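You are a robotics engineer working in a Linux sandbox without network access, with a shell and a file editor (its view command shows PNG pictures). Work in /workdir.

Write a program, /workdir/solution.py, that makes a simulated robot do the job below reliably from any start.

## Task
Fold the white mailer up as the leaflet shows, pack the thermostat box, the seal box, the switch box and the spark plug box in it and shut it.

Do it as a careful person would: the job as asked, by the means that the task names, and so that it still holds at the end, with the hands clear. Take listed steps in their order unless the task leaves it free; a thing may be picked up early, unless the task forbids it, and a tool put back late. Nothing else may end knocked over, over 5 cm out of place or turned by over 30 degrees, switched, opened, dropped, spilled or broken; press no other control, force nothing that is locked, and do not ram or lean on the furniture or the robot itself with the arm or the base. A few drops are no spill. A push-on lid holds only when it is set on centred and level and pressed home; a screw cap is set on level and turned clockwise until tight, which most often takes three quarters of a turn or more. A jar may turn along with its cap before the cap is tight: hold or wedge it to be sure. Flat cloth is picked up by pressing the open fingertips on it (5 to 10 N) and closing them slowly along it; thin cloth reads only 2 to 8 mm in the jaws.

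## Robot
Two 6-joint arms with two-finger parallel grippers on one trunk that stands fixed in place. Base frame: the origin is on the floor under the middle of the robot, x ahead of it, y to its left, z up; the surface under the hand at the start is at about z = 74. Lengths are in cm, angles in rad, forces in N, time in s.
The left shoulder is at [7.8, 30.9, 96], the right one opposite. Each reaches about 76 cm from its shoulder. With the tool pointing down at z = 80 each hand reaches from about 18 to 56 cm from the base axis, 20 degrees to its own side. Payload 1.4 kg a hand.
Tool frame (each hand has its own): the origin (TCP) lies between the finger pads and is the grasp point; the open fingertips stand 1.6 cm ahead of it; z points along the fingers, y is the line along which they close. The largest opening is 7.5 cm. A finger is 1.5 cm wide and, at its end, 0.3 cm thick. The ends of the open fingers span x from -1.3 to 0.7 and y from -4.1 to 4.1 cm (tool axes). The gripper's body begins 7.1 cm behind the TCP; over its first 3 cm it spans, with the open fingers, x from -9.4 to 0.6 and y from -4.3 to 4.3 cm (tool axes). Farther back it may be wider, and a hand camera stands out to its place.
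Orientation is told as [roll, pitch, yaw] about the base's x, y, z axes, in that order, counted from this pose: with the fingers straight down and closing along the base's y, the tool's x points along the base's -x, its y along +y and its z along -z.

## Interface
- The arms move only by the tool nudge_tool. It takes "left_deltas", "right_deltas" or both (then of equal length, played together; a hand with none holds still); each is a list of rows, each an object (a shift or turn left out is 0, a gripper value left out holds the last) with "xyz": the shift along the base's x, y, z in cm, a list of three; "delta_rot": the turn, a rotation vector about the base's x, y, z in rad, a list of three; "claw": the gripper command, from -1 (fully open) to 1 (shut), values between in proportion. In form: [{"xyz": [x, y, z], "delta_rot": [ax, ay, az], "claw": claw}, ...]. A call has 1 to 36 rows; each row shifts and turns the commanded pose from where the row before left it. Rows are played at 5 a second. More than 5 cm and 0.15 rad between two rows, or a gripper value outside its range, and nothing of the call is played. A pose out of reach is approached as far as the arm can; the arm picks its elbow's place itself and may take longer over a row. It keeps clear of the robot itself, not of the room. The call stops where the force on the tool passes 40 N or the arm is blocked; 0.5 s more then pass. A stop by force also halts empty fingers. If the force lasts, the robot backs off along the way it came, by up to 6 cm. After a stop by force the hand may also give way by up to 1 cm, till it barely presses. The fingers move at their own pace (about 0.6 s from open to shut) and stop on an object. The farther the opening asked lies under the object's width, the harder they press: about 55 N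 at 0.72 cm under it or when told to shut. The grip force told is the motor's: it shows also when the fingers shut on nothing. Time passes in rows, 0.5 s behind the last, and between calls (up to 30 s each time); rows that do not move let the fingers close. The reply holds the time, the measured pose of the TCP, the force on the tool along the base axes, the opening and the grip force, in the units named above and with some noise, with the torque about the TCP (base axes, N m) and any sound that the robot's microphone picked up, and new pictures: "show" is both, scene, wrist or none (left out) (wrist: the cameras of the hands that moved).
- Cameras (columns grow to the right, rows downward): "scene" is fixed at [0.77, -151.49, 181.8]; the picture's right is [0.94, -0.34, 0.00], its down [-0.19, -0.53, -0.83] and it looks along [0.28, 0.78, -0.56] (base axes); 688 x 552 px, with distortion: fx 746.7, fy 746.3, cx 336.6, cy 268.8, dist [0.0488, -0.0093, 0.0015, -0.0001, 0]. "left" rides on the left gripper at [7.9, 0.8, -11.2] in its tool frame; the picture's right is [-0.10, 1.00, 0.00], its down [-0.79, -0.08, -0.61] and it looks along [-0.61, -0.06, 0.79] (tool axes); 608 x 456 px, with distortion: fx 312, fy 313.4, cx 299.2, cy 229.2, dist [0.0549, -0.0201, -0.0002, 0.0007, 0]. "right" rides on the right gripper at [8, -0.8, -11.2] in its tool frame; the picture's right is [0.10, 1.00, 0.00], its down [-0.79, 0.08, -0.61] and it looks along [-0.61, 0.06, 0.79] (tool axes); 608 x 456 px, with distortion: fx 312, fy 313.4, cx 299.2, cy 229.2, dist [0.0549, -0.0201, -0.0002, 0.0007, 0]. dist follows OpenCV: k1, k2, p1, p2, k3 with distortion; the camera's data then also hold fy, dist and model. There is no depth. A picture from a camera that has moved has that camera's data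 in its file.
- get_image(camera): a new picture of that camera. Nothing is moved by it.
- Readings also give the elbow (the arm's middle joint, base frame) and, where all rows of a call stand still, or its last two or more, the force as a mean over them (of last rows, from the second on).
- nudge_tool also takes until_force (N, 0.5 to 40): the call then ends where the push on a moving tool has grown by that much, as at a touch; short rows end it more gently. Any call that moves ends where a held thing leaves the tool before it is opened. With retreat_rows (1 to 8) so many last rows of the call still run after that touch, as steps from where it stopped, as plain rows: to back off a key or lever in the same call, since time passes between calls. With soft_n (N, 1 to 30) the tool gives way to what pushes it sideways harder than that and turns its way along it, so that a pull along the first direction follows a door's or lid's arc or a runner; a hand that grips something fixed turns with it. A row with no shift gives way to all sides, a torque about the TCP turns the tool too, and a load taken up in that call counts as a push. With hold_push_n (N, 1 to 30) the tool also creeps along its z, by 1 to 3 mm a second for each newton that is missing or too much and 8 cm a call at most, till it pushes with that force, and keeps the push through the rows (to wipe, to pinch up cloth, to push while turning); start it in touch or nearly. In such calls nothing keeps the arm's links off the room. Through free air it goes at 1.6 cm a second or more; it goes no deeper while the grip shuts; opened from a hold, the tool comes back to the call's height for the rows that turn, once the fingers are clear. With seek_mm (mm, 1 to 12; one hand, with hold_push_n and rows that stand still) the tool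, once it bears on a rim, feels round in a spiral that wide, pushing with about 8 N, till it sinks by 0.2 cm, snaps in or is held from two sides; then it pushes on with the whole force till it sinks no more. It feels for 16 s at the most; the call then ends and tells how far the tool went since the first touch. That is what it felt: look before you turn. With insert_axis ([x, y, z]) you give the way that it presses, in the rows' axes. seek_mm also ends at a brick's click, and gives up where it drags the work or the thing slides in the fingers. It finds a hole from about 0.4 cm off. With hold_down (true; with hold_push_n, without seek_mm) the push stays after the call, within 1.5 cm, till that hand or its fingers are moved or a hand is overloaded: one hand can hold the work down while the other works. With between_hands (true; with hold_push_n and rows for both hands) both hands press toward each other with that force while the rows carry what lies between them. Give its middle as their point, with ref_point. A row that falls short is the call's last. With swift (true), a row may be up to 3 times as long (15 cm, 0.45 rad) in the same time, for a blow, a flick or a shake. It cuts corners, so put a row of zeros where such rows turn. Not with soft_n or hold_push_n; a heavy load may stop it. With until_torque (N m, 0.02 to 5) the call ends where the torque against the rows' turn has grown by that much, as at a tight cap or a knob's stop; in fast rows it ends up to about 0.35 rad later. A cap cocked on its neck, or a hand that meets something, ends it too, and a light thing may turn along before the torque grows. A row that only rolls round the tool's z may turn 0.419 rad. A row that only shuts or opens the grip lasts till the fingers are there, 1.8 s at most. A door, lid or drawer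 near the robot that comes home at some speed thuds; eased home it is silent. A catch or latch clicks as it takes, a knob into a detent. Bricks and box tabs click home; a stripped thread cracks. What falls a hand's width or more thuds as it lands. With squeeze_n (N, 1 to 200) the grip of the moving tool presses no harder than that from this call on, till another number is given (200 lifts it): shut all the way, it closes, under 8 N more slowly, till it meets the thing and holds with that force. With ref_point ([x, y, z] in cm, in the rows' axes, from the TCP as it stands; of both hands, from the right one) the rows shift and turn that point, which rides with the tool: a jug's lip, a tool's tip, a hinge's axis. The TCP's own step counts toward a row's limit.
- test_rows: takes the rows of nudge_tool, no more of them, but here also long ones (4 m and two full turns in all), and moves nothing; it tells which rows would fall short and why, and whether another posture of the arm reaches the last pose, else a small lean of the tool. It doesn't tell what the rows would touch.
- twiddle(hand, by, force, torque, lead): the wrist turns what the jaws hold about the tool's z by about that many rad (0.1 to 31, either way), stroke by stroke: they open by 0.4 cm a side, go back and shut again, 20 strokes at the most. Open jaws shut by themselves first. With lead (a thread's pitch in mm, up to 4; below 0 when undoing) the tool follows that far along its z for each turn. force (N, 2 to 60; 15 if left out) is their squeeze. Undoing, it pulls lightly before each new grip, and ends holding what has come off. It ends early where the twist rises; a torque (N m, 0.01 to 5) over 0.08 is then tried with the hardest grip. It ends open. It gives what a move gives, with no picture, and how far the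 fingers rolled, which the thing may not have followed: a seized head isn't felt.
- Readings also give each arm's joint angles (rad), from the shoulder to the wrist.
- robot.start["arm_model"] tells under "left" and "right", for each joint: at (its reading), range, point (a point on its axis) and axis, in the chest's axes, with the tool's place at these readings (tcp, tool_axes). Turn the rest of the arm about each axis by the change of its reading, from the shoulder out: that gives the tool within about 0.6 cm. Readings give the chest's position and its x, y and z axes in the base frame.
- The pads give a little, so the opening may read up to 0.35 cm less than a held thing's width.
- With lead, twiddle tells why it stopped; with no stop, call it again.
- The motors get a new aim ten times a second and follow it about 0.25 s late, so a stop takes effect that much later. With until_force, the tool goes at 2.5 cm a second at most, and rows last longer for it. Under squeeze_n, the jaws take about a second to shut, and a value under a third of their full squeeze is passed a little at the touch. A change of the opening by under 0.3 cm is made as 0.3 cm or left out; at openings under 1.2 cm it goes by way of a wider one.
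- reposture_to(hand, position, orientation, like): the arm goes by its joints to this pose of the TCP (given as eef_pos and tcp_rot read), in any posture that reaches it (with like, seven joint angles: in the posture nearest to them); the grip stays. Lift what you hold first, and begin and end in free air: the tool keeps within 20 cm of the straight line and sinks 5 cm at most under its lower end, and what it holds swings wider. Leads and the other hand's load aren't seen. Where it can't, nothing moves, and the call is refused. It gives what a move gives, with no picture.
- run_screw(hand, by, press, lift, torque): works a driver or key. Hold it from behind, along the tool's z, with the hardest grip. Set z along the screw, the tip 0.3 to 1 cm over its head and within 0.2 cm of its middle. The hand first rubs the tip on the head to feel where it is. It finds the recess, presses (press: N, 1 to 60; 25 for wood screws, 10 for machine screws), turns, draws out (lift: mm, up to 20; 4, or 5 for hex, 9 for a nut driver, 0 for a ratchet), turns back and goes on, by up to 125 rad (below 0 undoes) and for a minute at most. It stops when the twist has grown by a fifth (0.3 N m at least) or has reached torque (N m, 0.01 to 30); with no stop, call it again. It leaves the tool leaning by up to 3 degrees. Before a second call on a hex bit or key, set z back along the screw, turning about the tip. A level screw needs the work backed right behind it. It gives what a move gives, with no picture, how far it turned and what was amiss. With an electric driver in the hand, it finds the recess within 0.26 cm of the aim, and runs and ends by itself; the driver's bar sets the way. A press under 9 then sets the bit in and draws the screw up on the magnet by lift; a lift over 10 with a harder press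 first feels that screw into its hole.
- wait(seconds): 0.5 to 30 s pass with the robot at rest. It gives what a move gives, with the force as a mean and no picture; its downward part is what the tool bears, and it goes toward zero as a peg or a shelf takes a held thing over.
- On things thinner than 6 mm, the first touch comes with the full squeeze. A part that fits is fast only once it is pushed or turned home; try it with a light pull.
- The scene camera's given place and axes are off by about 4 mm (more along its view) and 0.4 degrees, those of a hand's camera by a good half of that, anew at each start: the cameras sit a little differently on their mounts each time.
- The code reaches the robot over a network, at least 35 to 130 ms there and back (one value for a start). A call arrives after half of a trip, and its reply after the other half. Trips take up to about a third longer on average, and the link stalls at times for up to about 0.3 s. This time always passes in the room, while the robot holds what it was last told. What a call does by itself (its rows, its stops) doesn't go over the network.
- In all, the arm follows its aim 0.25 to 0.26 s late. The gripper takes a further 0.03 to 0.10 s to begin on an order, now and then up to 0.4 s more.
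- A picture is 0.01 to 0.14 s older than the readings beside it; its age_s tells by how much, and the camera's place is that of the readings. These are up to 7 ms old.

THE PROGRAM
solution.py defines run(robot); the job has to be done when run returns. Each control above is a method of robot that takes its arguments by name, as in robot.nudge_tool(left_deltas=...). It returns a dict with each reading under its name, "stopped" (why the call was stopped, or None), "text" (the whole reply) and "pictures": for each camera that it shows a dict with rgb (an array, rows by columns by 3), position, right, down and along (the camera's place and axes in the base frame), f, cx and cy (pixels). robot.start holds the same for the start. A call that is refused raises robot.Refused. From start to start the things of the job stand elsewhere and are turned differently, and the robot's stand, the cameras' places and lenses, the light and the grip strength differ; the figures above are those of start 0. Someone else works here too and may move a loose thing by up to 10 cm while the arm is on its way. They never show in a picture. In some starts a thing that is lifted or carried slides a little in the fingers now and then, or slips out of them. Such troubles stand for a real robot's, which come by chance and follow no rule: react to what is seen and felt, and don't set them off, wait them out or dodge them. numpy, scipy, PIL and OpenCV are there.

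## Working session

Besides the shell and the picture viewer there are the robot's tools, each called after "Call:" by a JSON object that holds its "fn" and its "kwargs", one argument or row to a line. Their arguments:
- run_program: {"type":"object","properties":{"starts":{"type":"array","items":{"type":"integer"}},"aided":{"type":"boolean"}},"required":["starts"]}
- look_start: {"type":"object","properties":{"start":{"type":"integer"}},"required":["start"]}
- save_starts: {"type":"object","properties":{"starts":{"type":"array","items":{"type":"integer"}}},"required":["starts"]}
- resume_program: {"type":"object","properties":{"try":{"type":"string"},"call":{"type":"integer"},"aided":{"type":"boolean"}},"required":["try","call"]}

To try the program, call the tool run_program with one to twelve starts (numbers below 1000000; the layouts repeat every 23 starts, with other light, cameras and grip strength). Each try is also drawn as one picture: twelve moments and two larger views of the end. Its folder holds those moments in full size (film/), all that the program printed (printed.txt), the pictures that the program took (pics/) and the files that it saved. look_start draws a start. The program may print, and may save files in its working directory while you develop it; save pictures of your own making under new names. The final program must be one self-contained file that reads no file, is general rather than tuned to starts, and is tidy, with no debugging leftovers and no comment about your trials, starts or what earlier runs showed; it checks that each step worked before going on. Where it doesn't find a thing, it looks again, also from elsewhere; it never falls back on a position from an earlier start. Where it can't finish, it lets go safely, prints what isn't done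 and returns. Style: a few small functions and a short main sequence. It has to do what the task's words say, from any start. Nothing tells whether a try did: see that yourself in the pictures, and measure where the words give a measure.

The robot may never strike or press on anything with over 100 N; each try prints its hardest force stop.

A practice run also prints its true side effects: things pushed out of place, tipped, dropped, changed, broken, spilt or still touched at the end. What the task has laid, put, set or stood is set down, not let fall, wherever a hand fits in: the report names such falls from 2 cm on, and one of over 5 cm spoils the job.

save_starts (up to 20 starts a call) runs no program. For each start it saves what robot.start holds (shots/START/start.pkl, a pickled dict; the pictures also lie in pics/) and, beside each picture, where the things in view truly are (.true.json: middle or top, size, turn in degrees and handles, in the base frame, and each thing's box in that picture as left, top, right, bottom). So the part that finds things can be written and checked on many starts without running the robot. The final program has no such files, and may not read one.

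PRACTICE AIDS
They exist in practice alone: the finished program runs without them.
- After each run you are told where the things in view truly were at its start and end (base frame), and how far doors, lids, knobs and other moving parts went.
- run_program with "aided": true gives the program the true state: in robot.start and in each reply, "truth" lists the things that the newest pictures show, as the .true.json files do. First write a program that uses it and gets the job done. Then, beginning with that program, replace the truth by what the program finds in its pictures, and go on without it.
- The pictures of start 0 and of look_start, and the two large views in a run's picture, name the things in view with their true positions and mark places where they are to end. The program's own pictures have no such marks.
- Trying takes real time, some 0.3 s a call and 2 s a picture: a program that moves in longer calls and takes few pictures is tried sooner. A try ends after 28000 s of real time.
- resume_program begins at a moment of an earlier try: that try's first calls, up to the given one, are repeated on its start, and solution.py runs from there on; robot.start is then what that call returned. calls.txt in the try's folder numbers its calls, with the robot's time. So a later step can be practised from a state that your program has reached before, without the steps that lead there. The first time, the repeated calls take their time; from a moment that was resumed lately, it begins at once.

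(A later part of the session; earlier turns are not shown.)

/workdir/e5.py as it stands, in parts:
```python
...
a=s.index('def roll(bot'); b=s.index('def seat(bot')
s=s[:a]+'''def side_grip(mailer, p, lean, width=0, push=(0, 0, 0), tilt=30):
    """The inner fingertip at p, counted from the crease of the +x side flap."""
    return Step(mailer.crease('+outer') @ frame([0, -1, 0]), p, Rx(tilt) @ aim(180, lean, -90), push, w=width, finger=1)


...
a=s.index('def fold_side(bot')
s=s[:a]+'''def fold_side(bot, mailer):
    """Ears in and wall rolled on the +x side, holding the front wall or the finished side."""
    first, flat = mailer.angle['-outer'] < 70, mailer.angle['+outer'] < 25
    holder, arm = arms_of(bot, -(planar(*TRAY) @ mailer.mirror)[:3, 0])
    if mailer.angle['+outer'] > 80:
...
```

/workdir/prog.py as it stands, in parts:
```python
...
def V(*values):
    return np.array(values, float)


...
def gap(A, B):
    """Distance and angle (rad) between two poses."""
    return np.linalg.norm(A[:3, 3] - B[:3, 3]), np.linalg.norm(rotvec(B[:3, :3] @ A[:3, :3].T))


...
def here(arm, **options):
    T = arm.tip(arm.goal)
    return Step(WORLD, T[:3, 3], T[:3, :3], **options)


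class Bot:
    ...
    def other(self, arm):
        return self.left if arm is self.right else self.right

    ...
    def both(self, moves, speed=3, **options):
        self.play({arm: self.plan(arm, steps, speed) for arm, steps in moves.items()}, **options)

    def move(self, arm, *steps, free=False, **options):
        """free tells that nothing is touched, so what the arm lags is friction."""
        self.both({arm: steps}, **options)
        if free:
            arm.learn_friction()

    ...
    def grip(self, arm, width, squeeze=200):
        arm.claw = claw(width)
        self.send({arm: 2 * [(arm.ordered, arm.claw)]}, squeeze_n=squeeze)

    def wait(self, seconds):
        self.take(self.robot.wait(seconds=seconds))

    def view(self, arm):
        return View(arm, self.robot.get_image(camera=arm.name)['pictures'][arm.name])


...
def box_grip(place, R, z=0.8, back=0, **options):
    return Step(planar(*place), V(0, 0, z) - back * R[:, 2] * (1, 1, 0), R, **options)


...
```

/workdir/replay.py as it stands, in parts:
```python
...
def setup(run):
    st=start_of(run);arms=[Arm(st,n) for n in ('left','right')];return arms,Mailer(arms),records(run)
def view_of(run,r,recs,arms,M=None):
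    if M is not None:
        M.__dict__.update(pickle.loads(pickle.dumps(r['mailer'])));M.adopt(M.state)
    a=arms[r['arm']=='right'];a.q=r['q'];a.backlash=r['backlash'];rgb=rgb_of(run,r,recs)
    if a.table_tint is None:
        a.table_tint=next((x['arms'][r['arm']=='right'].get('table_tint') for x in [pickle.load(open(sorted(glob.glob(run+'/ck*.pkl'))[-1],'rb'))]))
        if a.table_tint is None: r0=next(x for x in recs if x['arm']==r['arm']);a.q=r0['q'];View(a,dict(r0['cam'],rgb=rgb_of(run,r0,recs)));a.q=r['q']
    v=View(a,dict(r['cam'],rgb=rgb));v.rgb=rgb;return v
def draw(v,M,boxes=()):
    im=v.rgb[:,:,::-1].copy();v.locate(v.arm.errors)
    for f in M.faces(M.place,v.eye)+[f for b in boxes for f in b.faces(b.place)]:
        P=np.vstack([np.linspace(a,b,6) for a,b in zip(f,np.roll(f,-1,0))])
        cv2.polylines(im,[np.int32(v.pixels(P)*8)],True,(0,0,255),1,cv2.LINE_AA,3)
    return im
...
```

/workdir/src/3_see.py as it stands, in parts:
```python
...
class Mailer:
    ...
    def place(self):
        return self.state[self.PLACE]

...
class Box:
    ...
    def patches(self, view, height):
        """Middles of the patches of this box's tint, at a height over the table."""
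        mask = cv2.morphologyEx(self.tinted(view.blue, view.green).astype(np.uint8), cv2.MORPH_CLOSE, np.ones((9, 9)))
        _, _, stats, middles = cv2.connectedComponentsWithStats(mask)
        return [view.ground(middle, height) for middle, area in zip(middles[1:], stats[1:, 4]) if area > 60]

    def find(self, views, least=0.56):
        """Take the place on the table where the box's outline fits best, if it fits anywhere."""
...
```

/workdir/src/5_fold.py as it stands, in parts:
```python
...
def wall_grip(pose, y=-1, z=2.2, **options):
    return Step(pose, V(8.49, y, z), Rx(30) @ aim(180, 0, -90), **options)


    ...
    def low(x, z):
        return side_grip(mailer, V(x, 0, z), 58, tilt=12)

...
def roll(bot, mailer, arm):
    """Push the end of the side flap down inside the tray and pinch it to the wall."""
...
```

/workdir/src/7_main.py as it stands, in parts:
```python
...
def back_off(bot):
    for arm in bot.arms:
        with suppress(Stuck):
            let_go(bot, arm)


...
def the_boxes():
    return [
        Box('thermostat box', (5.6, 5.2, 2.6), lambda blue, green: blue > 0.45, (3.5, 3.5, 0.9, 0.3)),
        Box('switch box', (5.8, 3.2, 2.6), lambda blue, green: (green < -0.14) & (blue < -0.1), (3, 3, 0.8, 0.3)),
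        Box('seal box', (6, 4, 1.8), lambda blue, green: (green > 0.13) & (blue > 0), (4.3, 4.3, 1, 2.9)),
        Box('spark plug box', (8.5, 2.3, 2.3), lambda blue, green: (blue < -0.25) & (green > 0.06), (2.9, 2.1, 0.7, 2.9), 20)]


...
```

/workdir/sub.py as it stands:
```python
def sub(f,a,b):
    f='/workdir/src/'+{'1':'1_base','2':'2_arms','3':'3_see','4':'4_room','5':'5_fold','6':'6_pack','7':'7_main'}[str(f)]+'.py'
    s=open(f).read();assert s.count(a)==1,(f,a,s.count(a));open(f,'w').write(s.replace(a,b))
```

```bash
cd /workdir && W=400 ./L 067 23 '## 7' | sed -E 's/ (seal|switch|spark)\([^)]*\)//g; s/>>\[.stopped in (row [0-9]+)[^:]*: (.{24}).*/>>\1 \2/; s/:[0-9]+>/>/g' | grep -v 'scan\|see [lr] look' | cut -c1-170 | head -40
```

```text
## 7 pack the thermostat box (call 347)
353   box thermo find:875 NO err(0.05 -0.27 1)
362   box thermo find:878 ok err(0.06 -0.29 1)
363 pick>travel L(29.2 16.1 9.2)e(-0.2 0.1 0.2)F(-1 -0 2)o7.50
364   box thermo pick:909 NO err(0.06 -0.29 1)
370   box thermo find:875 NO err(0.06 -0.29 1)
379   box thermo find:878 ok err(0.04 -0.18 1)
380 pick>travel L(29.2 16.1 9.2)e(-0.4 0.1 0.2)F(-0 0 1)o7.50
381   box thermo pick:909 NO err(0.04 -0.18 1)
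387   box thermo find:875 NO err(0.04 -0.18 1)
396   box thermo find:878 ok err(0.15 -0.21 1)
397 pick>travel L(29.4 16.3 9.2)e(-0.1 0.2 0.2)F(-0 1 2)o7.46
398   box thermo pick:909 NO err(0.15 -0.21 1)
404   box thermo find:875 NO err(0.15 -0.21 1)
413   box thermo find:878 ok err(0.07 -0.16 1)
414 pick>travel L(29.3 16.2 9.3)e(-0.3 0.1 0.3)F(-0 0 1)o7.50
415   box thermo pick:909 NO err(0.07 -0.16 1)
STUCK fetch:1403 the thermostat box cannot be taken
416 back_off>let_go:1537 L(29.2 16.3 9.3)e(-0.4 0.2 0.3)F(-0 -0 1)o7.50
417 back_off>let_go>release>grip L(29.3 16.3 9.3)e(-0.3 0.2 0.2)F(0 2 1)o7.50
418 back_off>let_go:1547 L(27.9 6.7 23.8)e(-0.1 0.4 0.2)F(1 -1 -1)o7.50
419 back_off>let_go:1537 R(-28.7 1.0 24.0)e(-0.1 0.2 -0.0)F(-1 -3 -1)o0.00
428   box thermo find:875 NO err(0.07 -0.16 1)
437   box thermo find:878 ok err(0.06 -0.29 1)
438 pick>travel L(29.1 16.5 9.2)e(-0.3 0.2 0.2)F(-0 1 2)o7.50
439   box thermo pick:909 NO err(0.06 -0.29 1)
445   box thermo find:875 NO err(0.06 -0.29 1)
454   box thermo find:878 ok err(0.02 -0.21 1)
455 pick>travel L(29.4 16.3 9.1)e(-0.2 0.0 0.1)F(-1 -0 1)o7.50
456   box thermo pick:909 NO err(0.02 -0.21 1)
462   box thermo find:875 NO err(0.02 -0.21 1)
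471   box thermo find:878 ok err(0.10 -0.31 1)
472 pick>travel L(29.3 16.4 9.0)e(-0.2 0.1 0.0)F(-0 0 1)o7.50
473   box thermo pick:909 NO err(0.10 -0.31 1)
479   box thermo find:875 NO err(0.10 -0.31 1)
488   box thermo find:878 ok err(-0.03 -0.23 1)
489 pick>travel L(29.3 16.4 9.3)e(-0.2 0.2 0.3)F(-1 0 1)o7.50
490   box thermo pick:909 NO err(-0.03 -0.23 1)
STUCK fetch:1403 the thermostat box cannot be taken
491 back_off>let_go:1537 L(29.3 16.6 9.4)e(-0.2 0.3 0.3)F(-1 1 2)o7.50
```

```bash
cd /workdir && grep -n 'thermo\|STUCK\|^##' runs/067_start23/log.txt | sed -E 's/ (switch|spark)\([^)]*\)//g; s/>>\[.stopped in (row [0-9]+)[^:]*: (.{24}).*/>>\1 \2/; s/:[0-9]+>/>/g; s/ cpu.*//' | cut -c1-190 | head -24
```

```text
1:## 0 find the mailer (call 0)
2:1 t3 survey>look>scan>travel:336 L(-10.8 21.9 24.8)e(0.2 -0.1 -0.2)F(-3 2 -2)o0.00 R(-11.1 -22.1 24.8)e(-0.1 -0.1 -0.2)F(-3 -0 -2)o0.00 | M(48.7 -4.3 39 z0.1 t0) thermo(61.3 17.5 8 z1.3 t0
35:## 1 make room (call 33)
38:39   box thermo position>make_room>find:875 ok err(-0.76 -0.09 -2)
45:48   box thermo position>make_room>find:878 ok err(-0.50 0.08 0)
76:79   box thermo position>make_room>find:875 ok err(-0.99 0.02 0)
83:88   box thermo position>make_room>find:878 ok err(-0.39 -0.17 0)
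88:90   box thermo position>make_room>park>pick:909 ok err(-0.61 -0.05 0)
91:93 t138 position>make_room>park>pick>rise:821 L(21.3 13.1 4.3)e(-0.1 0.0 -0.7)F(-1 -0 -2)o5.12 | thermo(61.3 17.4 8 z4.7 t0) 
92:94 t142 position>make_room>park>set_down>travel:336 L(19.6 33.1 4.8)e(4.4 -10.3 -0.2)F(2 -1 0)o2.02 | thermo(60.7 31.3 9 z2.4 t27) >>row 9 the held thing left the 
93:STUCK position>make_room>park>set_down>travel>stopped_row:436 stopped in row 9 (left hand): the held thing left the tool; the commanded pose is now the measured one
105:109   box thermo position>make_room>find:875 NO err(-7.70 15.70 11)
112:118   box thermo position>make_room>find:878 ok err(0.26 -0.33 1)
121:127   box thermo position>make_room>find:875 NO err(0.26 -0.33 1)
128:136   box thermo position>make_room>find:878 ok err(0.05 -0.27 1)
132:## 2 fold the back wall (call 136)
196:## 3 fold the front wall (call 199)
222:## 4 fold the first side (call 224)
288:## 5 turn to the other side (call 289)
289:## 6 fold the second side (call 289)
348:## 7 pack the thermostat box (call 347)
351:353   box thermo pack>fetch>find:875 NO err(0.05 -0.27 1)
355:362   box thermo pack>fetch>find:878 ok err(0.06 -0.29 1)
357:364   box thermo pack>fetch>pick:909 NO err(0.06 -0.29 1)
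```

```bash
cd /workdir && cat replay.py | head -40; ls runs/067_start23/pics | sed -n '1,3p'; ls runs/067_start23/pics | grep '^364'
```

```text
import sys,pickle,glob,cv2,json,os
import numpy as np
from prog import *
np.set_printoptions(precision=2,suppress=True,linewidth=200)
def records(run):
    out=[]
    with open(run+'/views.pkl','rb') as f:
        while True:
            try: out.append(pickle.load(f))
            except EOFError: return out
def start_of(run): return pickle.load(open(sorted(glob.glob(run+'/ck*.pkl'))[0],'rb'))['start']
def rgb_of(run,r,recs):
    files=sorted(f for f in glob.glob(run+'/pics/*.png') if not f.endswith('scene.png') and not os.path.basename(f).startswith('000'))
    files=files[-len(recs):]
    return cv2.imread(files[[x['n'] for x in recs].index(r['n'])])[:,:,::-1].copy()
def setup(run):
    st=start_of(run);arms=[Arm(st,n) for n in ('left','right')];return arms,Mailer(arms),records(run)
def view_of(run,r,recs,arms,M=None):
    if M is not None:
        M.__dict__.update(pickle.loads(pickle.dumps(r['mailer'])));M.adopt(M.state)
    a=arms[r['arm']=='right'];a.q=r['q'];a.backlash=r['backlash'];rgb=rgb_of(run,r,recs)
    if a.table_tint is None:
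        a.table_tint=next((x['arms'][r['arm']=='right'].get('table_tint') for x in [pickle.load(open(sorted(glob.glob(run+'/ck*.pkl'))[-1],'rb'))]))
        if a.table_tint is None: r0=next(x for x in recs if x['arm']==r['arm']);a.q=r0['q'];View(a,dict(r0['cam'],rgb=rgb_of(run,r0,recs)));a.q=r['q']
    v=View(a,dict(r['cam'],rgb=rgb));v.rgb=rgb;return v
def draw(v,M,boxes=()):
    im=v.rgb[:,:,::-1].copy();v.locate(v.arm.errors)
    for f in M.faces(M.place,v.eye)+[f for b in boxes for f in b.faces(b.place)]:
        P=np.vstack([np.linspace(a,b,6) for a,b in zip(f,np.roll(f,-1,0))])
        cv2.polylines(im,[np.int32(v.pixels(P)*8)],True,(0,0,255),1,cv2.LINE_AA,3)
    return im
if __name__=='__main__':
    run=glob.glob('runs/'+sys.argv[1]+'*')[0];arms,M,recs=setup(run);ims=[]
    for n in map(int,sys.argv[2].split(',')):
        r=next(x for x in recs if x['n']==n);v=view_of(run,r,recs,arms,M);ok=M.update(v);im=draw(v,M)
        cv2.putText(im,'%d %s'%(n,ok),(5,20),0,.7,(0,255,255),2);ims.append(im)
        if 'CARD' in os.environ: ims.append(cv2.cvtColor(np.uint8(np.nan_to_num(np.clip(getattr(v,os.environ['CARD']),0,1)*255,nan=90)),cv2.COLOR_GRAY2BGR))
    k=2 if len(ims)<=4 else 3
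    ims+=[ims[0]*0]*(-len(ims)%k);cv2.imwrite('/tmp/a.png',np.vstack([np.hstack(ims[i:i+k]) for i in range(0,len(ims),k)]))
000_left.json
000_left.png
000_right.json
364_left.json
364_left.png
```

```bash
cd /workdir && cat > tb.py <<'EOF'
from replay import *
run='runs/067_start23';arms,M,recs=setup(run)
r=next(x for x in recs if x['n']==364);v=view_of(run,r,recs,arms,M)
b=the_boxes()[0];b.place=V(60.7,31.3,9)
for least in (.42,.35,.3,.2,.1):
    print(least,b.find([v],least),b.place)
print(b.patches(v,2.6))
cv2.imwrite('/tmp/a.png',np.hstack([draw(v,M,[b]),cv2.cvtColor(np.uint8(np.nan_to_num(v.stuff*255,nan=90)),cv2.COLOR_GRAY2BGR)]))
EOF
python3 tb.py
```

```text
0.42 False [60.7 31.3  9. ]
0.35 False [60.7 31.3  9. ]
0.3 True [61.39 30.98 -6.  ]
0.2 True [61.39 30.98 -6.  ]
0.1 True [61.39 30.98 -6.  ]
[array([58.64, 30.95, 76.6 ])]
```

View /tmp/a.png

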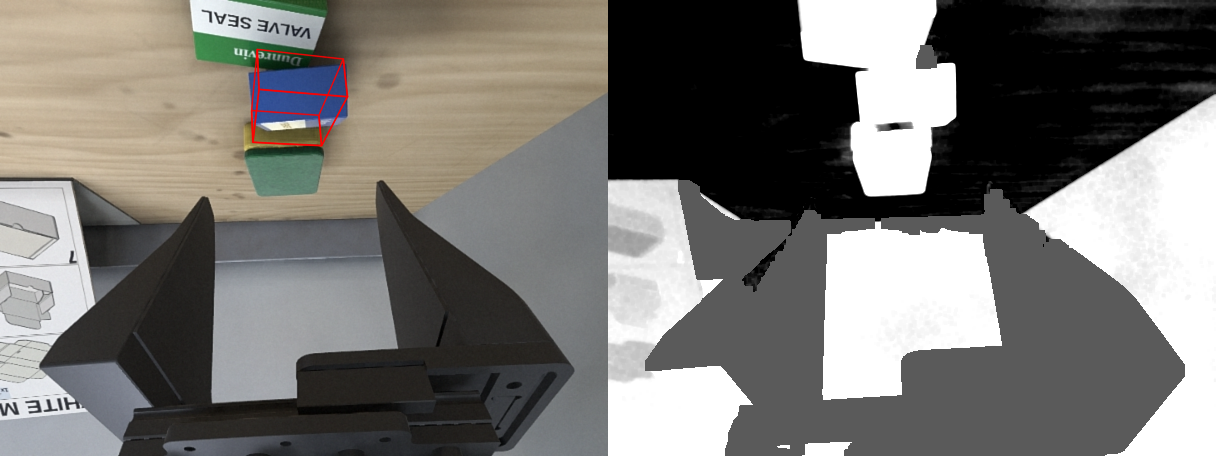

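```bash
cd /workdir && cat > e7.py <<'EOF'
from sub import sub
sub(4, """    if not box.find([bot.view(arm)], 0.42) or np.any(V(*gap(hover.T, box_grip(box.place, R, 9, 7).T)) > (2.5, 0.3)):
        return False
""", """    view = bot.view(arm)
    there = box.find([view], 0.42) or bot.retrying and box.near(view)
    if not there or np.any(V(*gap(hover.T, box_grip(box.place, R, 9, 7).T)) > (2.5, 0.3)):
        return False
""")
sub(3, '''    def find(self, views, least=0.56):''', '''    def near(self, view):
        """Whether its tint shows at its place, as it does even if the box leans on something."""
        return any(np.linalg.norm(p[:2] - self.place[:2]) < self.radius for p in self.patches(view, self.size[2]))

    def find(self, views, least=0.56):''')
sub(2, "self.heard, self.retrying = '', False", "self.heard, self.retrying, self.busy = '', False, self.left")
sub(2, """        done, count = 0, len(next(iter(orders.values())))
""", """        self.busy = next(iter(orders))
        done, count = 0, len(orders[self.busy])
""")
sub(7, """def back_off(bot):
    for arm in bot.arms:
""", '''def back_off(bot):
    """The hand that was at work leaves first, while the other still holds."""
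    for arm in (bot.busy, bot.other(bot.busy)):
''')
sub(5, "bot.both({holder: [rest, pressing], arm: [low(10.6, 2.5)]}, speed=5)", "bot.both({arm: [low(10.6, 2.5)], holder: [rest, pressing]}, speed=5)")
sub(5, """        bot.grip(arm, 1.5)
        bot.move(arm, wall_grip(mailer.pose, z=2.8), rest=0)
        bot.grip(arm, 0.9 - squeeze / 60, squeeze)
        bot.wait(0.5)
        bot.move(arm, wall_grip(mailer.pose, push=(0, 0, -press), rows=4))
        bot.move(arm, wall_grip(mailer.pose, z=1.8), rest=0)
""", """        with suppress(Stuck):
            bot.grip(arm, 1.5)
            bot.move(arm, wall_grip(mailer.pose, z=2.8), rest=0)
            bot.grip(arm, 0.9 - squeeze / 60, squeeze)
            bot.wait(0.5)
            bot.move(arm, wall_grip(mailer.pose, push=(0, 0, -press), rows=4))
            bot.move(arm, wall_grip(mailer.pose, z=1.8), rest=0)
""")
sub(5, """    roll(bot, mailer, arm)
    if seat""", """    roll(bot, mailer, arm)
    bot.move(holder, here(holder, push=(0, 0, -6), rows=3))
    if seat""")
EOF
python3 e7.py && ./build && N=12 W=140 ./S 067 | grep -v "held thing left" | sed -n '/start22/,/start23/p;/start24/,$p'; W=400 ./L 067 29 '## 1' | grep -B3 -A3 "passed its" | sed -E 's/ (thermo|seal|switch|spark)\([^)]*\)//g; s/>>.*//' | cut -c1-200 | head -8
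```

```text
== runs/067_start22 537 t904 peels 2 drags 0
## 8 pack the switch box (call 323)
STUCK pack:1408>fetch:1400>park:977>pick:914 the switch box is not in the fingers
## 11 fold the left wing (call 428)
435   see l fold_wing:1457>fold_in:1262>approach:849>check_place:839 0.22/0.39 NO err(0.20 -0.45 -0.5) sd 0.48 tuck 14/19
## 13 fold the tuck flap (call 475)
477   see l fold_tuck:1467>take_tuck:1437>approach:849>check_place:839 0.34/0.19 NO err(0.25 -0.52 0.6) sd 0.19 
STUCK fold_tuck:1467>take_tuck:1437>approach:849>check_place:841 the mailer is not where it was
485   see l fold_tuck:1467>take_tuck:1437>approach:849>check_place:839 0.30/0.00 NO err(0.23 -0.54 -0.2) sd 0.20 -wing 100/96
## 14 shut the lid (call 500)
END
== runs/067_start23 649 t901 peels 3 drags 0
== runs/067_start24 641 t1082 peels 3 drags 0
## 4 fold the first side (call 235)
287 t494 fold_side:1364>seat:1334>grip:453 Ri=106 >>['stopped in row 1 (left hand): the force on the tool passed its limit at 40 N (the read
STUCK fold_side:1364>seat:1334>grip:453>stopped_row:436 stopped in row 1 (left hand): the force on the tool passed its limit at 40 N (the re
## 9 pack the seal box (call 439)
STUCK pack:1408>fetch:1400>park:982 there is no room for the seal box
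STUCK pack:1408>fetch:1400>park:982 there is no room for the seal box
STUCK pack:1408>fetch:1400>park:977>pick:914 the seal box is not in the fingers
## 14 shut the lid (call 604)
END
== runs/067_start26 607 t966 peels 3 drags 0
## 14 shut the lid (call 567)
593 t939 shut:1520>follow:1507 M(41.9 0.6 -90 z0.1 t0) thermo(43.0 3.7 -89 z1.6 t0) seal(43.4 4.9 180 z3.8 t0) spark(43.1 -1.6 -92 z4.0 t0) 
END
== runs/067_start29 593 t959 peels 3 drags 0
## 1 make room (call 33)
79 t122 position:1033>drag:1018  >>['stopped in row 7 (left hand): the force on the tool passed its limit at 40 N (the readings are from aft
STUCK position:1033>drag:1018>stopped_row:436 stopped in row 7 (left hand): the force on the tool passed its limit at 40 N (the readings are
## 13 fold the tuck flap (call 527)
529   see l fold_tuck:1467>take_tuck:1437>approach:849>check_place:839 0.32/0.12 NO err(0.69 -0.23 -0.4) sd 0.19 
STUCK fold_tuck:1467>take_tuck:1437>approach:849>check_place:841 the mailer is not where it was
## 14 shut the lid (call 552)
END
76 drag:1015>travel L(9.7 -8.1 7.3)e(0.1 -0.0 -0.0)F(1 3 0)o0.00 R(-9.8 8.4 7.3)e(-0.3 0.4 0.0)F(-2 5 0)o0.00
77   see l drag:1016 0.79 ok err(0.68 -0.08 0.1) sd 0.16 
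78   see r drag:1016 0.81 ok err(0.70 -0.02 0.1) sd 0.16 
79 drag:1018 L(9.5 -7.8 0.1)e(0.1 0.3 -0.2)F(-0 0 -0)o0.00 R(-10.0 8.2 0.5)e(-0.3 0.1 0.2)F(-1 0 4)o0.00 |  
STUCK drag:1018>stopped_row:436 stopped in row 7 (left hand): the force on the tool passed its limit at 40 N (the readings are from after the stop); the commanded pose is now the measured one
80 back_off:1553>let_go:1537 L(9.6 -7.9 0.1)e(0.1 0.0 -0.1)F(-1 -2 5)o0.00
81 back_off:1553>let_go:1547 L(10.9 -5.2 17.9)e(0.3 -0.2 0.0)F(-0 0 -2)o0.00
82 back_off:1553>let_go:1537 R(-9.8 8.2 0.5)e(-0.0 0.1 -0.0)F(1 -2 3)o0.00
```

```bash
cd /workdir && CARD=card python3 replay.py 067_start22 477,485; W=400 ./L 067 24 '## 9' | sed -E 's/ (thermo|switch|spark)\([^)]*\)//g; s/:[0-9]+>/>/g' | grep -v 'scan\|see [lr] look\|let_go' | cut -c1-150 | head -24
```

```text
## 9 pack the seal box (call 439)
445   box seal b find:875 ok err(0.05 -2.21 -3)
STUCK park:982 there is no room for the seal box
456   box seal b find:875 ok err(0.21 -2.08 -3)
STUCK park:982 there is no room for the seal box
467   box seal b find:875 ok err(-0.23 -2.02 -3)
468 pick>travel L(-25.0 22.2 9.5)e(-0.3 0.1 0.5)F(2 -7 0)o7.49
469   box seal b pick:909 ok err(0.55 -1.69 -1)
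470 pick:911 L(-21.2 26.3 1.8)e(0.1 1.1 1.0)F(-0 2 2)o7.49
471 pick>grip L(-21.5 26.6 2.0)e(0.1 1.4 1.1)F(0 0 1)o0.00 | seal(66.6 22.9 32 z0.9 t0) 
STUCK pick:914 the seal box is not in the fingers
483   box seal b find:875 ok err(0.28 -2.05 -3)
484 pick>travel L(-26.6 20.3 9.5)e(-0.1 0.3 0.5)F(1 -6 -1)o7.46
485   box seal b pick:909 ok err(0.59 -1.81 -1)
486 pick:911 L(-22.8 22.9 1.1)e(0.2 0.1 0.3)F(-0 -6 1)o7.46
487 pick>grip L(-23.1 23.3 1.3)e(0.1 0.5 0.5)F(-0 -1 1)o5.84 | seal(64.1 24.6 34 z0.9 t0) 
488 pick>rise L(-23.1 23.0 4.6)e(0.2 0.2 -0.4)F(-0 -1 -2)o5.84 | seal(63.6 24.6 34 z4.1 t1) 
489 set_down>travel L(-46.1 -5.7 4.8)e(0.1 -0.2 -0.2)F(0 3 -0)o5.84 | seal(35.6 48.2 -150 z4.2 t2) 
490 set_down:927 L(-46.3 -5.2 1.5)e(-0.1 0.2 0.7)F(3 0 7)o5.84 | seal(35.8 48.6 -150 z1.0 t2) 
491 set_down>release>grip L(-46.5 -5.1 0.6)e(-0.3 0.3 -0.1)F(1 0 1)o7.49 | seal(35.8 48.6 -150 z0.9 t0) 
492 set_down>rise L(-46.5 -4.9 9.1)e(-0.3 0.6 0.1)F(0 -0 -1)o7.49
498   box seal b find:875 ok err(1.43 -1.16 0)
499 pick>travel L(-44.9 -8.8 9.3)e(-0.6 0.1 0.3)F(-0 3 0)o7.49
500   box seal b pick:909 ok err(1.09 -1.49 0)
```

View /tmp/a.png

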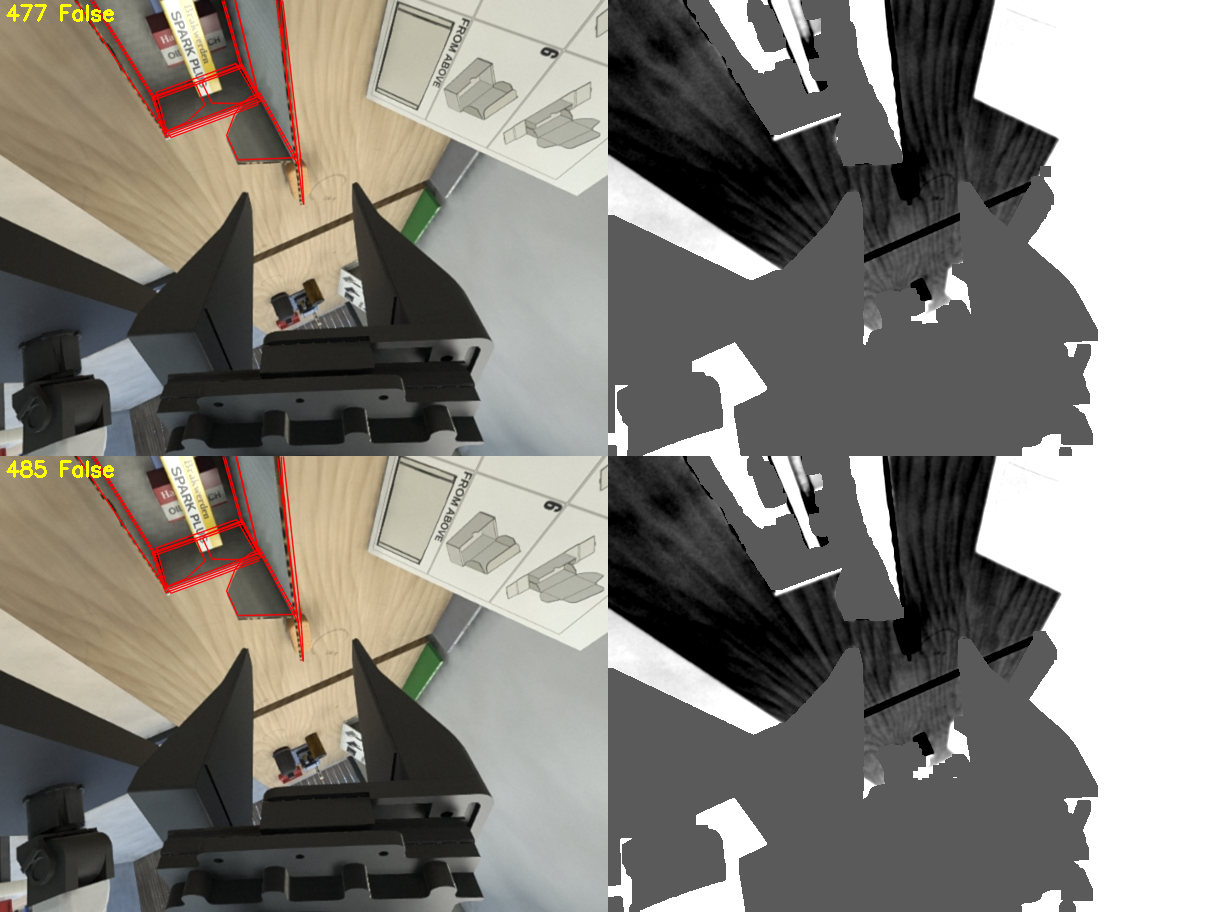

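```bash
cd /workdir && ls && wc -l src/* && cat src/1_base.py src/2_arms.py
```

```text
L
LS
S
SH
__pycache__
bak
build
bx.py
cam.py
crop.py
dev.py
e1.py
e2.py
e3.py
e4.py
e5.py
e6.py
e7.py
ev.py
hf.py
inb.py
jd.py
lg
lk.py
mk
mock.py
old
pics
prog.py
rb.py
rb2.py
replay.py
runs
shape.py
shots
show_truth.py
solution.py
src
start0
sub.py
t1.py
t2.py
t3.py
tb.py
v1
x1.py
x2.py
  165 src/1_base.py
  297 src/2_arms.py
  337 src/3_see.py
  242 src/4_room.py
  343 src/5_fold.py
  150 src/6_pack.py
  101 src/7_main.py
 1635 total
"""Fold the white mailer, pack the four boxes in it and shut it.

The hand cameras follow the mailer's outline, which also tells the errors of both arms.
Each wall is folded well past upright, since the card springs back, while the other hand
holds the work. Lengths are in cm, forces in N, and angles in degrees except at the joints.
"""
import itertools
import re
from contextlib import suppress

import cv2
import numpy as np
from scipy.linalg import block_diag
from scipy.spatial.transform import Rotation

D = np.pi / 180
TABLE = 74.0


class Stuck(Exception):
    """A step could not be carried through."""


# ---------------------------------------------------------------- geometry

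def V(*values):
    return np.array(values, float)


def rotation(vector):
    return cv2.Rodrigues(np.asarray(vector, float))[0]


def rotvec(R):
    return Rotation.from_matrix(R).as_rotvec()


def Rx(angle):
    return rotation([angle * D, 0, 0])


def Ry(angle):
    return rotation([0, angle * D, 0])


def Rz(angle):
    return rotation([0, 0, angle * D])


def frame(p=(0, 0, 0), R=np.eye(3)):
    T = np.eye(4)
    T[:3, :3], T[:3, 3] = R, p
    return T


def inv(T):
    return frame(-T[:3, :3].T @ T[:3, 3], T[:3, :3].T)


def tf(T, points):
    return np.asarray(points, float) @ T[:3, :3].T + T[:3, 3]


def planar(x, y, yaw):
    return frame([x, y, TABLE], Rz(yaw))


def about(p, R):
    """The turn R about the point p."""
    return frame(p, R) @ frame(-V(*p))


def between(A, B, share):
    turn = rotation(share * rotvec(B[:3, :3] @ A[:3, :3].T))
    return frame(A[:3, 3] * (1 - share) + B[:3, 3] * share, turn @ A[:3, :3])


def gap(A, B):
    """Distance and angle (rad) between two poses."""
    return np.linalg.norm(A[:3, 3] - B[:3, 3]), np.linalg.norm(rotvec(B[:3, :3] @ A[:3, :3].T))


def polar(angle, radius):
    return V(radius * np.cos(angle * D), 0, radius * np.sin(angle * D))


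def wrap(angle):
    return (angle + 180) % 360 - 180


def handedness(T):
    return np.sign(np.linalg.det(T))


WORLD = np.eye(4)
FLOOR = planar(0, 0, 0)
MIRROR = np.diag([-1., 1, 1, 1])
DOWN = np.diag([-1., 1, -1])


def aim(heading, lean, spin=0):
    """Tool axes for fingers that lean from straight down towards a heading."""
    return Rz(heading) @ Ry(-lean) @ Rz(spin) @ DOWN


# ---------------------------------------------------------------- the mailer's shape

def symmetric(half):
    return half + [(-x, y) for x, y in half[::-1]]


def blank():
    """Panels of the flat blank: parent, a point of the crease, heading from it, outline.

    The origin is the middle of the bottom and y points to the lid. Of the paired panels,
    those on the +x side begin with '+'.
    """
    panels = {
        'bottom': (None, (0, 0), 0, symmetric([(8.83, -5.15), (8.83, 5.15)])),
        'front': ('bottom', (0, -5.15), -90, symmetric([(8.49, -10.85), (8.49, -5.15)])),
        'back': ('bottom', (0, 5.15), 90, symmetric([(8.49, 5.15), (8.49, 10.95)])),
        'lid': ('back', (0, 10.95), 90, symmetric([(7.72, 10.95), (7.72, 20.91)])),
        'tuck': ('lid', (0, 20.91), 90, symmetric(
            [(7.35, 20.91), (7.35, 23.8), (7.04, 24.95), (6.2, 25.8), (5.03, 26.1)]))}
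    ear = [(8.49, 5.4), (12.9, 5.4), (13.3, 5.85), (13.3, 9.13), (10.85, 10.55), (8.49, 10.72)]
    wing = [(7.72, 11.2), (8.9, 11.42), (10, 12.03), (11.1, 13.1), (12.7, 15.42), (12.7, 18.5),
            (7.72, 20.15)]
    for side, sign in (('+', 1), ('-', -1)):
        for name, parent, outline in (
                ('front ear', 'front', [(x, -y) for x, y in ear]),
                ('back ear', 'back', ear),
                ('outer', 'bottom', [(8.83, -5.24), (14.64, -5.24), (14.64, 5.24), (8.83, 5.24)]),
                ('top', side + 'outer', [(14.64, -4.8), (15.32, -4.8), (15.32, 4.8), (14.64, 4.8)]),
                ('inner', side + 'top', [(15.32, -4.8), (20.95, -4.55), (20.95, 4.55), (15.32, 4.8)]),
                ('wing', 'lid', wing)):
            outline = [(sign * x, y) for x, y in outline]
            panels[side + name] = (parent, (outline[0][0], 0), 90 - 90 * sign, outline)
    return panels


PANELS = blank()
FLAPS = list(PANELS)[1:]
THICK = 0.3
HINGES = {name: frame([*p, THICK / 2], Rz(heading)) for name, (_, p, heading, _) in PANELS.items()}


def folded(angles):
    """For each panel, where its points in the flat blank go at these crease angles."""
    places = {'bottom': WORLD}
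    for name in FLAPS:
        fold = HINGES[name] @ frame(R=Ry(-angles.get(name, 0))) @ inv(HINGES[name])
        places[name] = places[PANELS[name][0]] @ fold
    return places


def crease(name, places):
    """Frame on a crease: x runs out along the unfolded flap, z the way it folds."""
    return places[PANELS[name][0]] @ HINGES[name]


def carried_by(name):
    """A flap and all panels that turn with it."""
    return [name] + [n for child in FLAPS if PANELS[child][0] == name for n in carried_by(child)]


# ---------------------------------------------------------------- the arms

JOINTS = [0, 1, 3, 4, 5, 6]
STIFFNESS = 100 * V(80, 80, 80, 10, 10, 10)  # N cm / rad
TIP = V(0.15, 0, 1.6)
OPEN = 7.5


def camera_frame(picture):
    axes = np.array([picture['right'], picture['down'], picture['along']]).T
    return frame(picture['position'], Rotation.from_matrix(axes).as_matrix())


class Arm:
    """Kinematics of one arm, with its errors, its softness and its friction."""

    def __init__(self, start, name):
        model = start['arm_model'][name]
        chest = frame(start['chest position'], np.array(start['chest axes']).T)
        self.name = name
        self.own = FLOOR @ np.diag([1, 1 if name == 'right' else -1, 1, 1])  # the arm is at -y
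        self.at = np.array(model['at'])[JOINTS]
        self.low, self.high = np.array(model['range'])[JOINTS].T
        self.points = tf(chest, np.array(model['point'])[JOINTS])
        self.axes = np.array(model['axis'])[JOINTS] @ chest[:3, :3].T
        self.axes /= np.linalg.norm(self.axes, axis=1)[:, None]
        tool = Rotation.from_matrix(chest[:3, :3] @ np.array(model['tool_axes']).T).as_matrix()
        self.tool = frame(tf(chest, model['tcp']), tool)
        self.mount = inv(self.tool) @ camera_frame(start['pictures'][name])
        self.errors = np.zeros((4, 6))  # joint offsets, sag, backlash, camera mount
        self.friction = np.array([[-7, -26, -15, -18, -13, -13], [5, 19, 16, 10, 12, 11]]) / 1000
        self.q = self.goal = self.ordered = self.at  # joints as read, as wanted and as commanded
        self.backlash = self.running = self.travelled = self.bias = self.wrench = np.zeros(6)
        self.command, self.claw, self.load = self.tool, -1.0, 0.0
        self.opening, self.in_step, self.table_tint = OPEN, True, None
        self.taken_at = None  # where the box in the fingers was taken

    def chain(self, q):
        """Tool pose, and a point and the axis of each joint."""
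        R, t, points, axes = np.eye(3), np.zeros(3), [], []
        for point, axis, angle in zip(self.points, self.axes, q - self.at):
            points.append(R @ point + t)
            axes.append(R @ axis)
            turn = rotation(axis * angle)
            t, R = t + R @ (point - turn @ point), R @ turn
        return frame(t, R) @ self.tool, np.array(points), np.array(axes)

    def error_terms(self, q):
        """What a unit of offset, of sag and of backlash adds to each joint angle."""
        T, P, A = self.chain(q)
        centres = np.array([(P[1] + P[2]) / 2, (P[2] + P[3]) / 2, *P[3:], tf(T, [-4, 0, -9])])
        masses = V(1.2, 0.9, 0.35, 0.4, 0.4, 0.6) * (V(2, 3, 3, 4, 5, 6) > np.arange(6)[:, None])
        levers = (masses @ centres - masses.sum(1)[:, None] * P) / 100
        torques = 9.81 * (A[:, 1] * levers[:, 0] - A[:, 0] * levers[:, 1])
        return np.array([np.ones(6), torques, self.backlash]) / 1000

    def tip(self, q):
        """True pose of the point between the fingertips."""
        return self.chain(q + (self.errors[:3] * self.error_terms(q)).sum(0))[0] @ frame(TIP)

    def jacobian(self, q):
        T, points, axes = self.chain(q)
        return np.vstack([np.cross(axes, tf(T, TIP) - points).T, axes.T])

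    def compliance(self):
        J = self.jacobian(self.q)[:3]
        return (J / STIFFNESS) @ J.T

    def ik(self, T, q, slack=0.12):
        """Joint angles near q that bring the fingertips to T, leaning by slack (rad) at most; or None."""
        weights, low, high = V(0.2, 0.2, 0.2, 1, 1, 1), self.low + 0.04, self.high - 0.04
        for _ in range(40):
            now = self.tip(q)
            error = np.r_[T[:3, 3] - now[:3, 3], rotvec(T[:3, :3] @ now[:3, :3].T)] * weights
            J, free = self.jacobian(q) * weights[:, None], np.ones(6, bool)
            for _ in range(2):
                step = np.linalg.solve((J * free).T @ (J * free) + 1e-3 * np.eye(6), (J * free).T @ error)
                free &= np.where(step > 0, q < high, q > low)
            if np.abs(step).max() < 1e-4:
                break
            q = np.clip(q + step * min(1, 0.4 / np.abs(step).max()), low, high)
        return q if np.all(V(*gap(self.tip(q), T)) < (0.3, slack)) else None

    def solve(self, T, slack=0.12):
        bearing = -self.bearing(T[:3, 3]) * D
        for seed in [self.goal] + [V(bearing, 0.5, 1.4, 1, 1.57, roll) for roll in (0, -1.6, 1.6)]:
            q = self.ik(T, seed, slack)
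            if q is not None:
                return q
        return None

    def bearing(self, p):
        return np.arctan2(p[1] - self.points[0, 1], p[0] - self.points[0, 0]) / D

    def read(self, reply):
        q = np.array(reply[self.name + '_joint angles'])[JOINTS]
        self.backlash = np.clip(self.backlash + (q - self.q) / 0.004, -1, 1)
        self.q, self.opening = q, reply[self.name + '_opening']

    def order(self, q, wrench):
        """The command that holds the soft joints at q against their friction and a load."""
        back, forth = self.friction
        lag = (forth + back + self.running * (forth - back)) / 2
        spring = self.jacobian(q).T @ wrench / STIFFNESS
        return np.clip(q + lag + spring + self.bias, self.low + 0.005, self.high - 0.005)

    def learn_friction(self):
        for j in np.flatnonzero((np.abs(self.travelled) > 0.004) & (np.abs(self.running) == 1)):
            way = int(self.running[j] > 0), j
            self.friction[way] += 0.6 * np.clip(self.ordered[j] - self.q[j] - self.friction[way], -0.01, 0.01)


def claw(width):
    return float(np.clip(1 - 2 * width / OPEN, -1, 1))


class Step:
    """A pose of the fingertips and what they press with, in a frame that may be mirrored.

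    finger (1 or -1) puts that one pad at p; ask is an opening to order in place of w;
    along is the direction in which the arm's own, adapted load acts.
    """

    def __init__(self, base, p, R, push=(0, 0, 0), w=None, finger=0, ask=None, rows=1,
                 twist=(0, 0, 0), along=(0, 0, 0)):
        hand, axes = handedness(base), base[:3, :3]
        pad = R @ V(0, finger * (w or 0) / 2, 0)
        self.T = base @ frame(p - pad, R) @ np.diag([1, hand, 1, 1])
        self.wrench = np.r_[axes @ push, hand * axes @ (np.cross(pad, push) + twist)]
        self.w, self.rows, self.along = w if ask is None else ask, rows, axes @ along


def lifted(step, dz):
    return Step(WORLD, step.T[:3, 3] + V(0, 0, dz), step.T[:3, :3], w=step.w)


def here(arm, **options):
    T = arm.tip(arm.goal)
    return Step(WORLD, T[:3, 3], T[:3, :3], **options)


class Bot:
    """Plays fingertip paths on the two arms."""

    def __init__(self, robot):
        self.robot = robot
        self.left, self.right = self.arms = [Arm(robot.start, name) for name in ('left', 'right')]
        self.heard, self.retrying, self.busy = '', False, self.left
        self.take(robot.start)

    def other(self, arm):
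        return self.left if arm is self.right else self.right

    def take(self, reply):
        self.reply = reply
        self.heard += ' '.join(re.findall(r'heard:.*', reply['text']))
        for arm in self.arms:
            arm.read(reply)

    def travel(self, goals, speed=18):
        """Go through free air by the joints."""
        plans = {}
        for arm, step in goals.items():
            q = arm.solve(step.T)
            if q is None:
                raise Stuck('a pose is out of reach')
            self.regain(arm)
            rows = max(gap(arm.tip(arm.goal), step.T)[0] / speed / 0.2, np.abs(q - arm.goal).max() / 0.12)
            end = np.r_[q, step.wrench, arm.claw if step.w is None else claw(step.w)]
            plans[arm] = np.linspace(np.r_[arm.goal, arm.wrench, arm.claw], end, int(rows) + 3)
        self.play(plans)

    def regain(self, arm):
        """A stop leaves the commanded pose only roughly known: set it anew."""
        with suppress(self.robot.Refused):
            if not arm.in_step:
                self.take(self.robot.reposture_to(
                    hand=arm.name, position=list(arm.command[:3, 3]), like=self.reply[arm.name + '_joint angles'],
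                    orientation=list(Rotation.from_matrix(arm.command[:3, :3] @ DOWN).as_euler('xyz'))))
                arm.in_step = True

    def plan(self, arm, steps, speed):
        """Rows of joint angles, wrench and claw along straight lines."""
        T, q = arm.tip(arm.goal), arm.goal
        rows = [np.r_[q, arm.wrench, arm.claw]]
        for step in steps:
            distance, angle = gap(T, step.T)
            count = max(step.rows, int(np.ceil(max(distance, angle * 22) / (speed * 0.2))))
            first = rows[-1][6:]
            last = np.r_[step.wrench + np.r_[arm.load * step.along, 0, 0, 0],
                         first[-1] if step.w is None else claw(step.w)]
            for share in np.arange(1, count + 1) / count:
                q = arm.ik(between(T, step.T, share), q)
                if q is None:
                    raise Stuck('a pose is out of reach')
                rows.append(np.r_[q, first + (last - first) * share])
            T = step.T
        return np.array(rows)

    def both(self, moves, speed=3, **options):
        self.play({arm: self.plan(arm, steps, speed) for arm, steps in moves.items()}, **options)

    def move(self, arm, *steps, free=False, **options):
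        """free tells that nothing is touched, so what the arm lags is friction."""
        self.both({arm: steps}, **options)
        if free:
            arm.learn_friction()

    def firmly(self, moves, most=10, **options):
        """Move, and make up for what the arms gave way with up to so many newtons."""
        self.both(moves, **options)
        for arm in moves:
            error = arm.goal - arm.q
            arm.running = np.where(np.abs(error) > 0.003, np.sign(error), arm.running)
            bias = arm.bias + 0.7 * error
            force = np.linalg.solve(arm.compliance(), arm.jacobian(arm.q)[:3] @ bias)
            arm.bias = bias * most / max(most, np.linalg.norm(force))

    def play(self, plans, rest=1, **options):
        count = max(len(plan) for plan in plans.values())
        orders = {}
        for arm, plan in plans.items():
            times = np.linspace(0, len(plan) - 1, count)
            plan = np.stack([np.interp(times, np.arange(len(plan)), column) for column in plan.T], 1)
            Q, rows = plan[:, :6], []
            for k in range(1, count):
                change = np.clip((Q[min(k + 1, count - 1)] - Q[k - 1]) / 0.0015, -1, 1)
                arm.running = np.clip(arm.running + change, -1, 1)
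                rows.append((arm.order(Q[k], plan[k, 6:12]), plan[k, 12]))
            orders[arm] = rows + rows[-1:] * rest
            arm.goal, arm.travelled, arm.wrench = Q[-1], Q[-1] - Q[max(0, count - 5)], plan[-1, 6:12]
            arm.ordered, arm.claw = rows[-1]
        self.send(orders, **options)

    def send(self, orders, **options):
        """Turn joint commands into calls of at most 36 rows."""
        self.busy = next(iter(orders))
        done, count = 0, len(orders[self.busy])
        while done < count:
            rows, sources = {arm: [] for arm in orders}, []
            while done < count:
                poses = {arm: arm.chain(order[done][0])[0] for arm, order in orders.items()}
                parts = 1 + int(max(np.max(V(*gap(arm.command, T)) / V(4.8, 0.145)) for arm, T in poses.items()))
                if len(sources) + parts > 36:
                    break
                for arm, T in poses.items():
                    rows[arm] += parts * [{
                        'xyz': list((T - arm.command)[:3, 3] / parts), 'claw': float(orders[arm][done][1]),
                        'delta_rot': list(rotvec(T[:3, :3] @ arm.command[:3, :3].T) / parts)}]
                    arm.command = T
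                sources += parts * [done]
                done += 1
            self.take(self.robot.nudge_tool(**{arm.name + '_deltas': rows[arm] for arm in rows}, **options))
            if self.reply['stopped'] or 'out of reach' in self.reply['text']:
                done = sources[self.stopped_row() - 1]
                for arm in self.arms:
                    orders.setdefault(arm, count * [(arm.ordered, arm.claw)])

    def stopped_row(self):
        """Take over the poses after a stop; only card slipping off the fingers is harmless."""
        why = self.reply['stopped'] or 'the arm fell short'
        for arm in self.arms:
            turn = Rotation.from_euler('xyz', self.reply[arm.name + '_tcp_rot']).as_matrix()
            arm.command, arm.in_step = frame(self.reply[arm.name + '_eef_pos'], turn @ DOWN), False
        slipped = 'left the tool' in why
        if slipped and not any(arm.taken_at for arm in self.arms):
            return int(re.search(r'row (\d+)', why).group(1))
        for arm in self.arms:
            arm.taken_at = None if slipped else arm.taken_at
            arm.goal = arm.ordered = arm.q
            arm.wrench = arm.bias = np.zeros(6)
        raise Stuck(why)

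    def settle(self, arm):
        """Nudge the joints that friction has left short of their goal."""
        for _ in range(4):
            error = arm.goal - arm.q
            short = np.abs(error) > V(1.5, 1.5, 2.5, 5, 5, 10) / 1000
            if not short.any():
                return
            arm.running = np.where(short, np.sign(error), 0)
            arm.ordered = arm.order(np.where(short, arm.goal, arm.q), arm.wrench)
            self.send({arm: 3 * [(arm.ordered, arm.claw)]})
            for j in np.flatnonzero(short):
                arm.friction[int(error[j] > 0), j] += 0.7 * np.clip(arm.goal[j] - arm.q[j], -0.01, 0.01)

    def grip(self, arm, width, squeeze=200):
        arm.claw = claw(width)
        self.send({arm: 2 * [(arm.ordered, arm.claw)]}, squeeze_n=squeeze)

    def wait(self, seconds):
        self.take(self.robot.wait(seconds=seconds))

    def view(self, arm):
        return View(arm, self.robot.get_image(camera=arm.name)['pictures'][arm.name])
```

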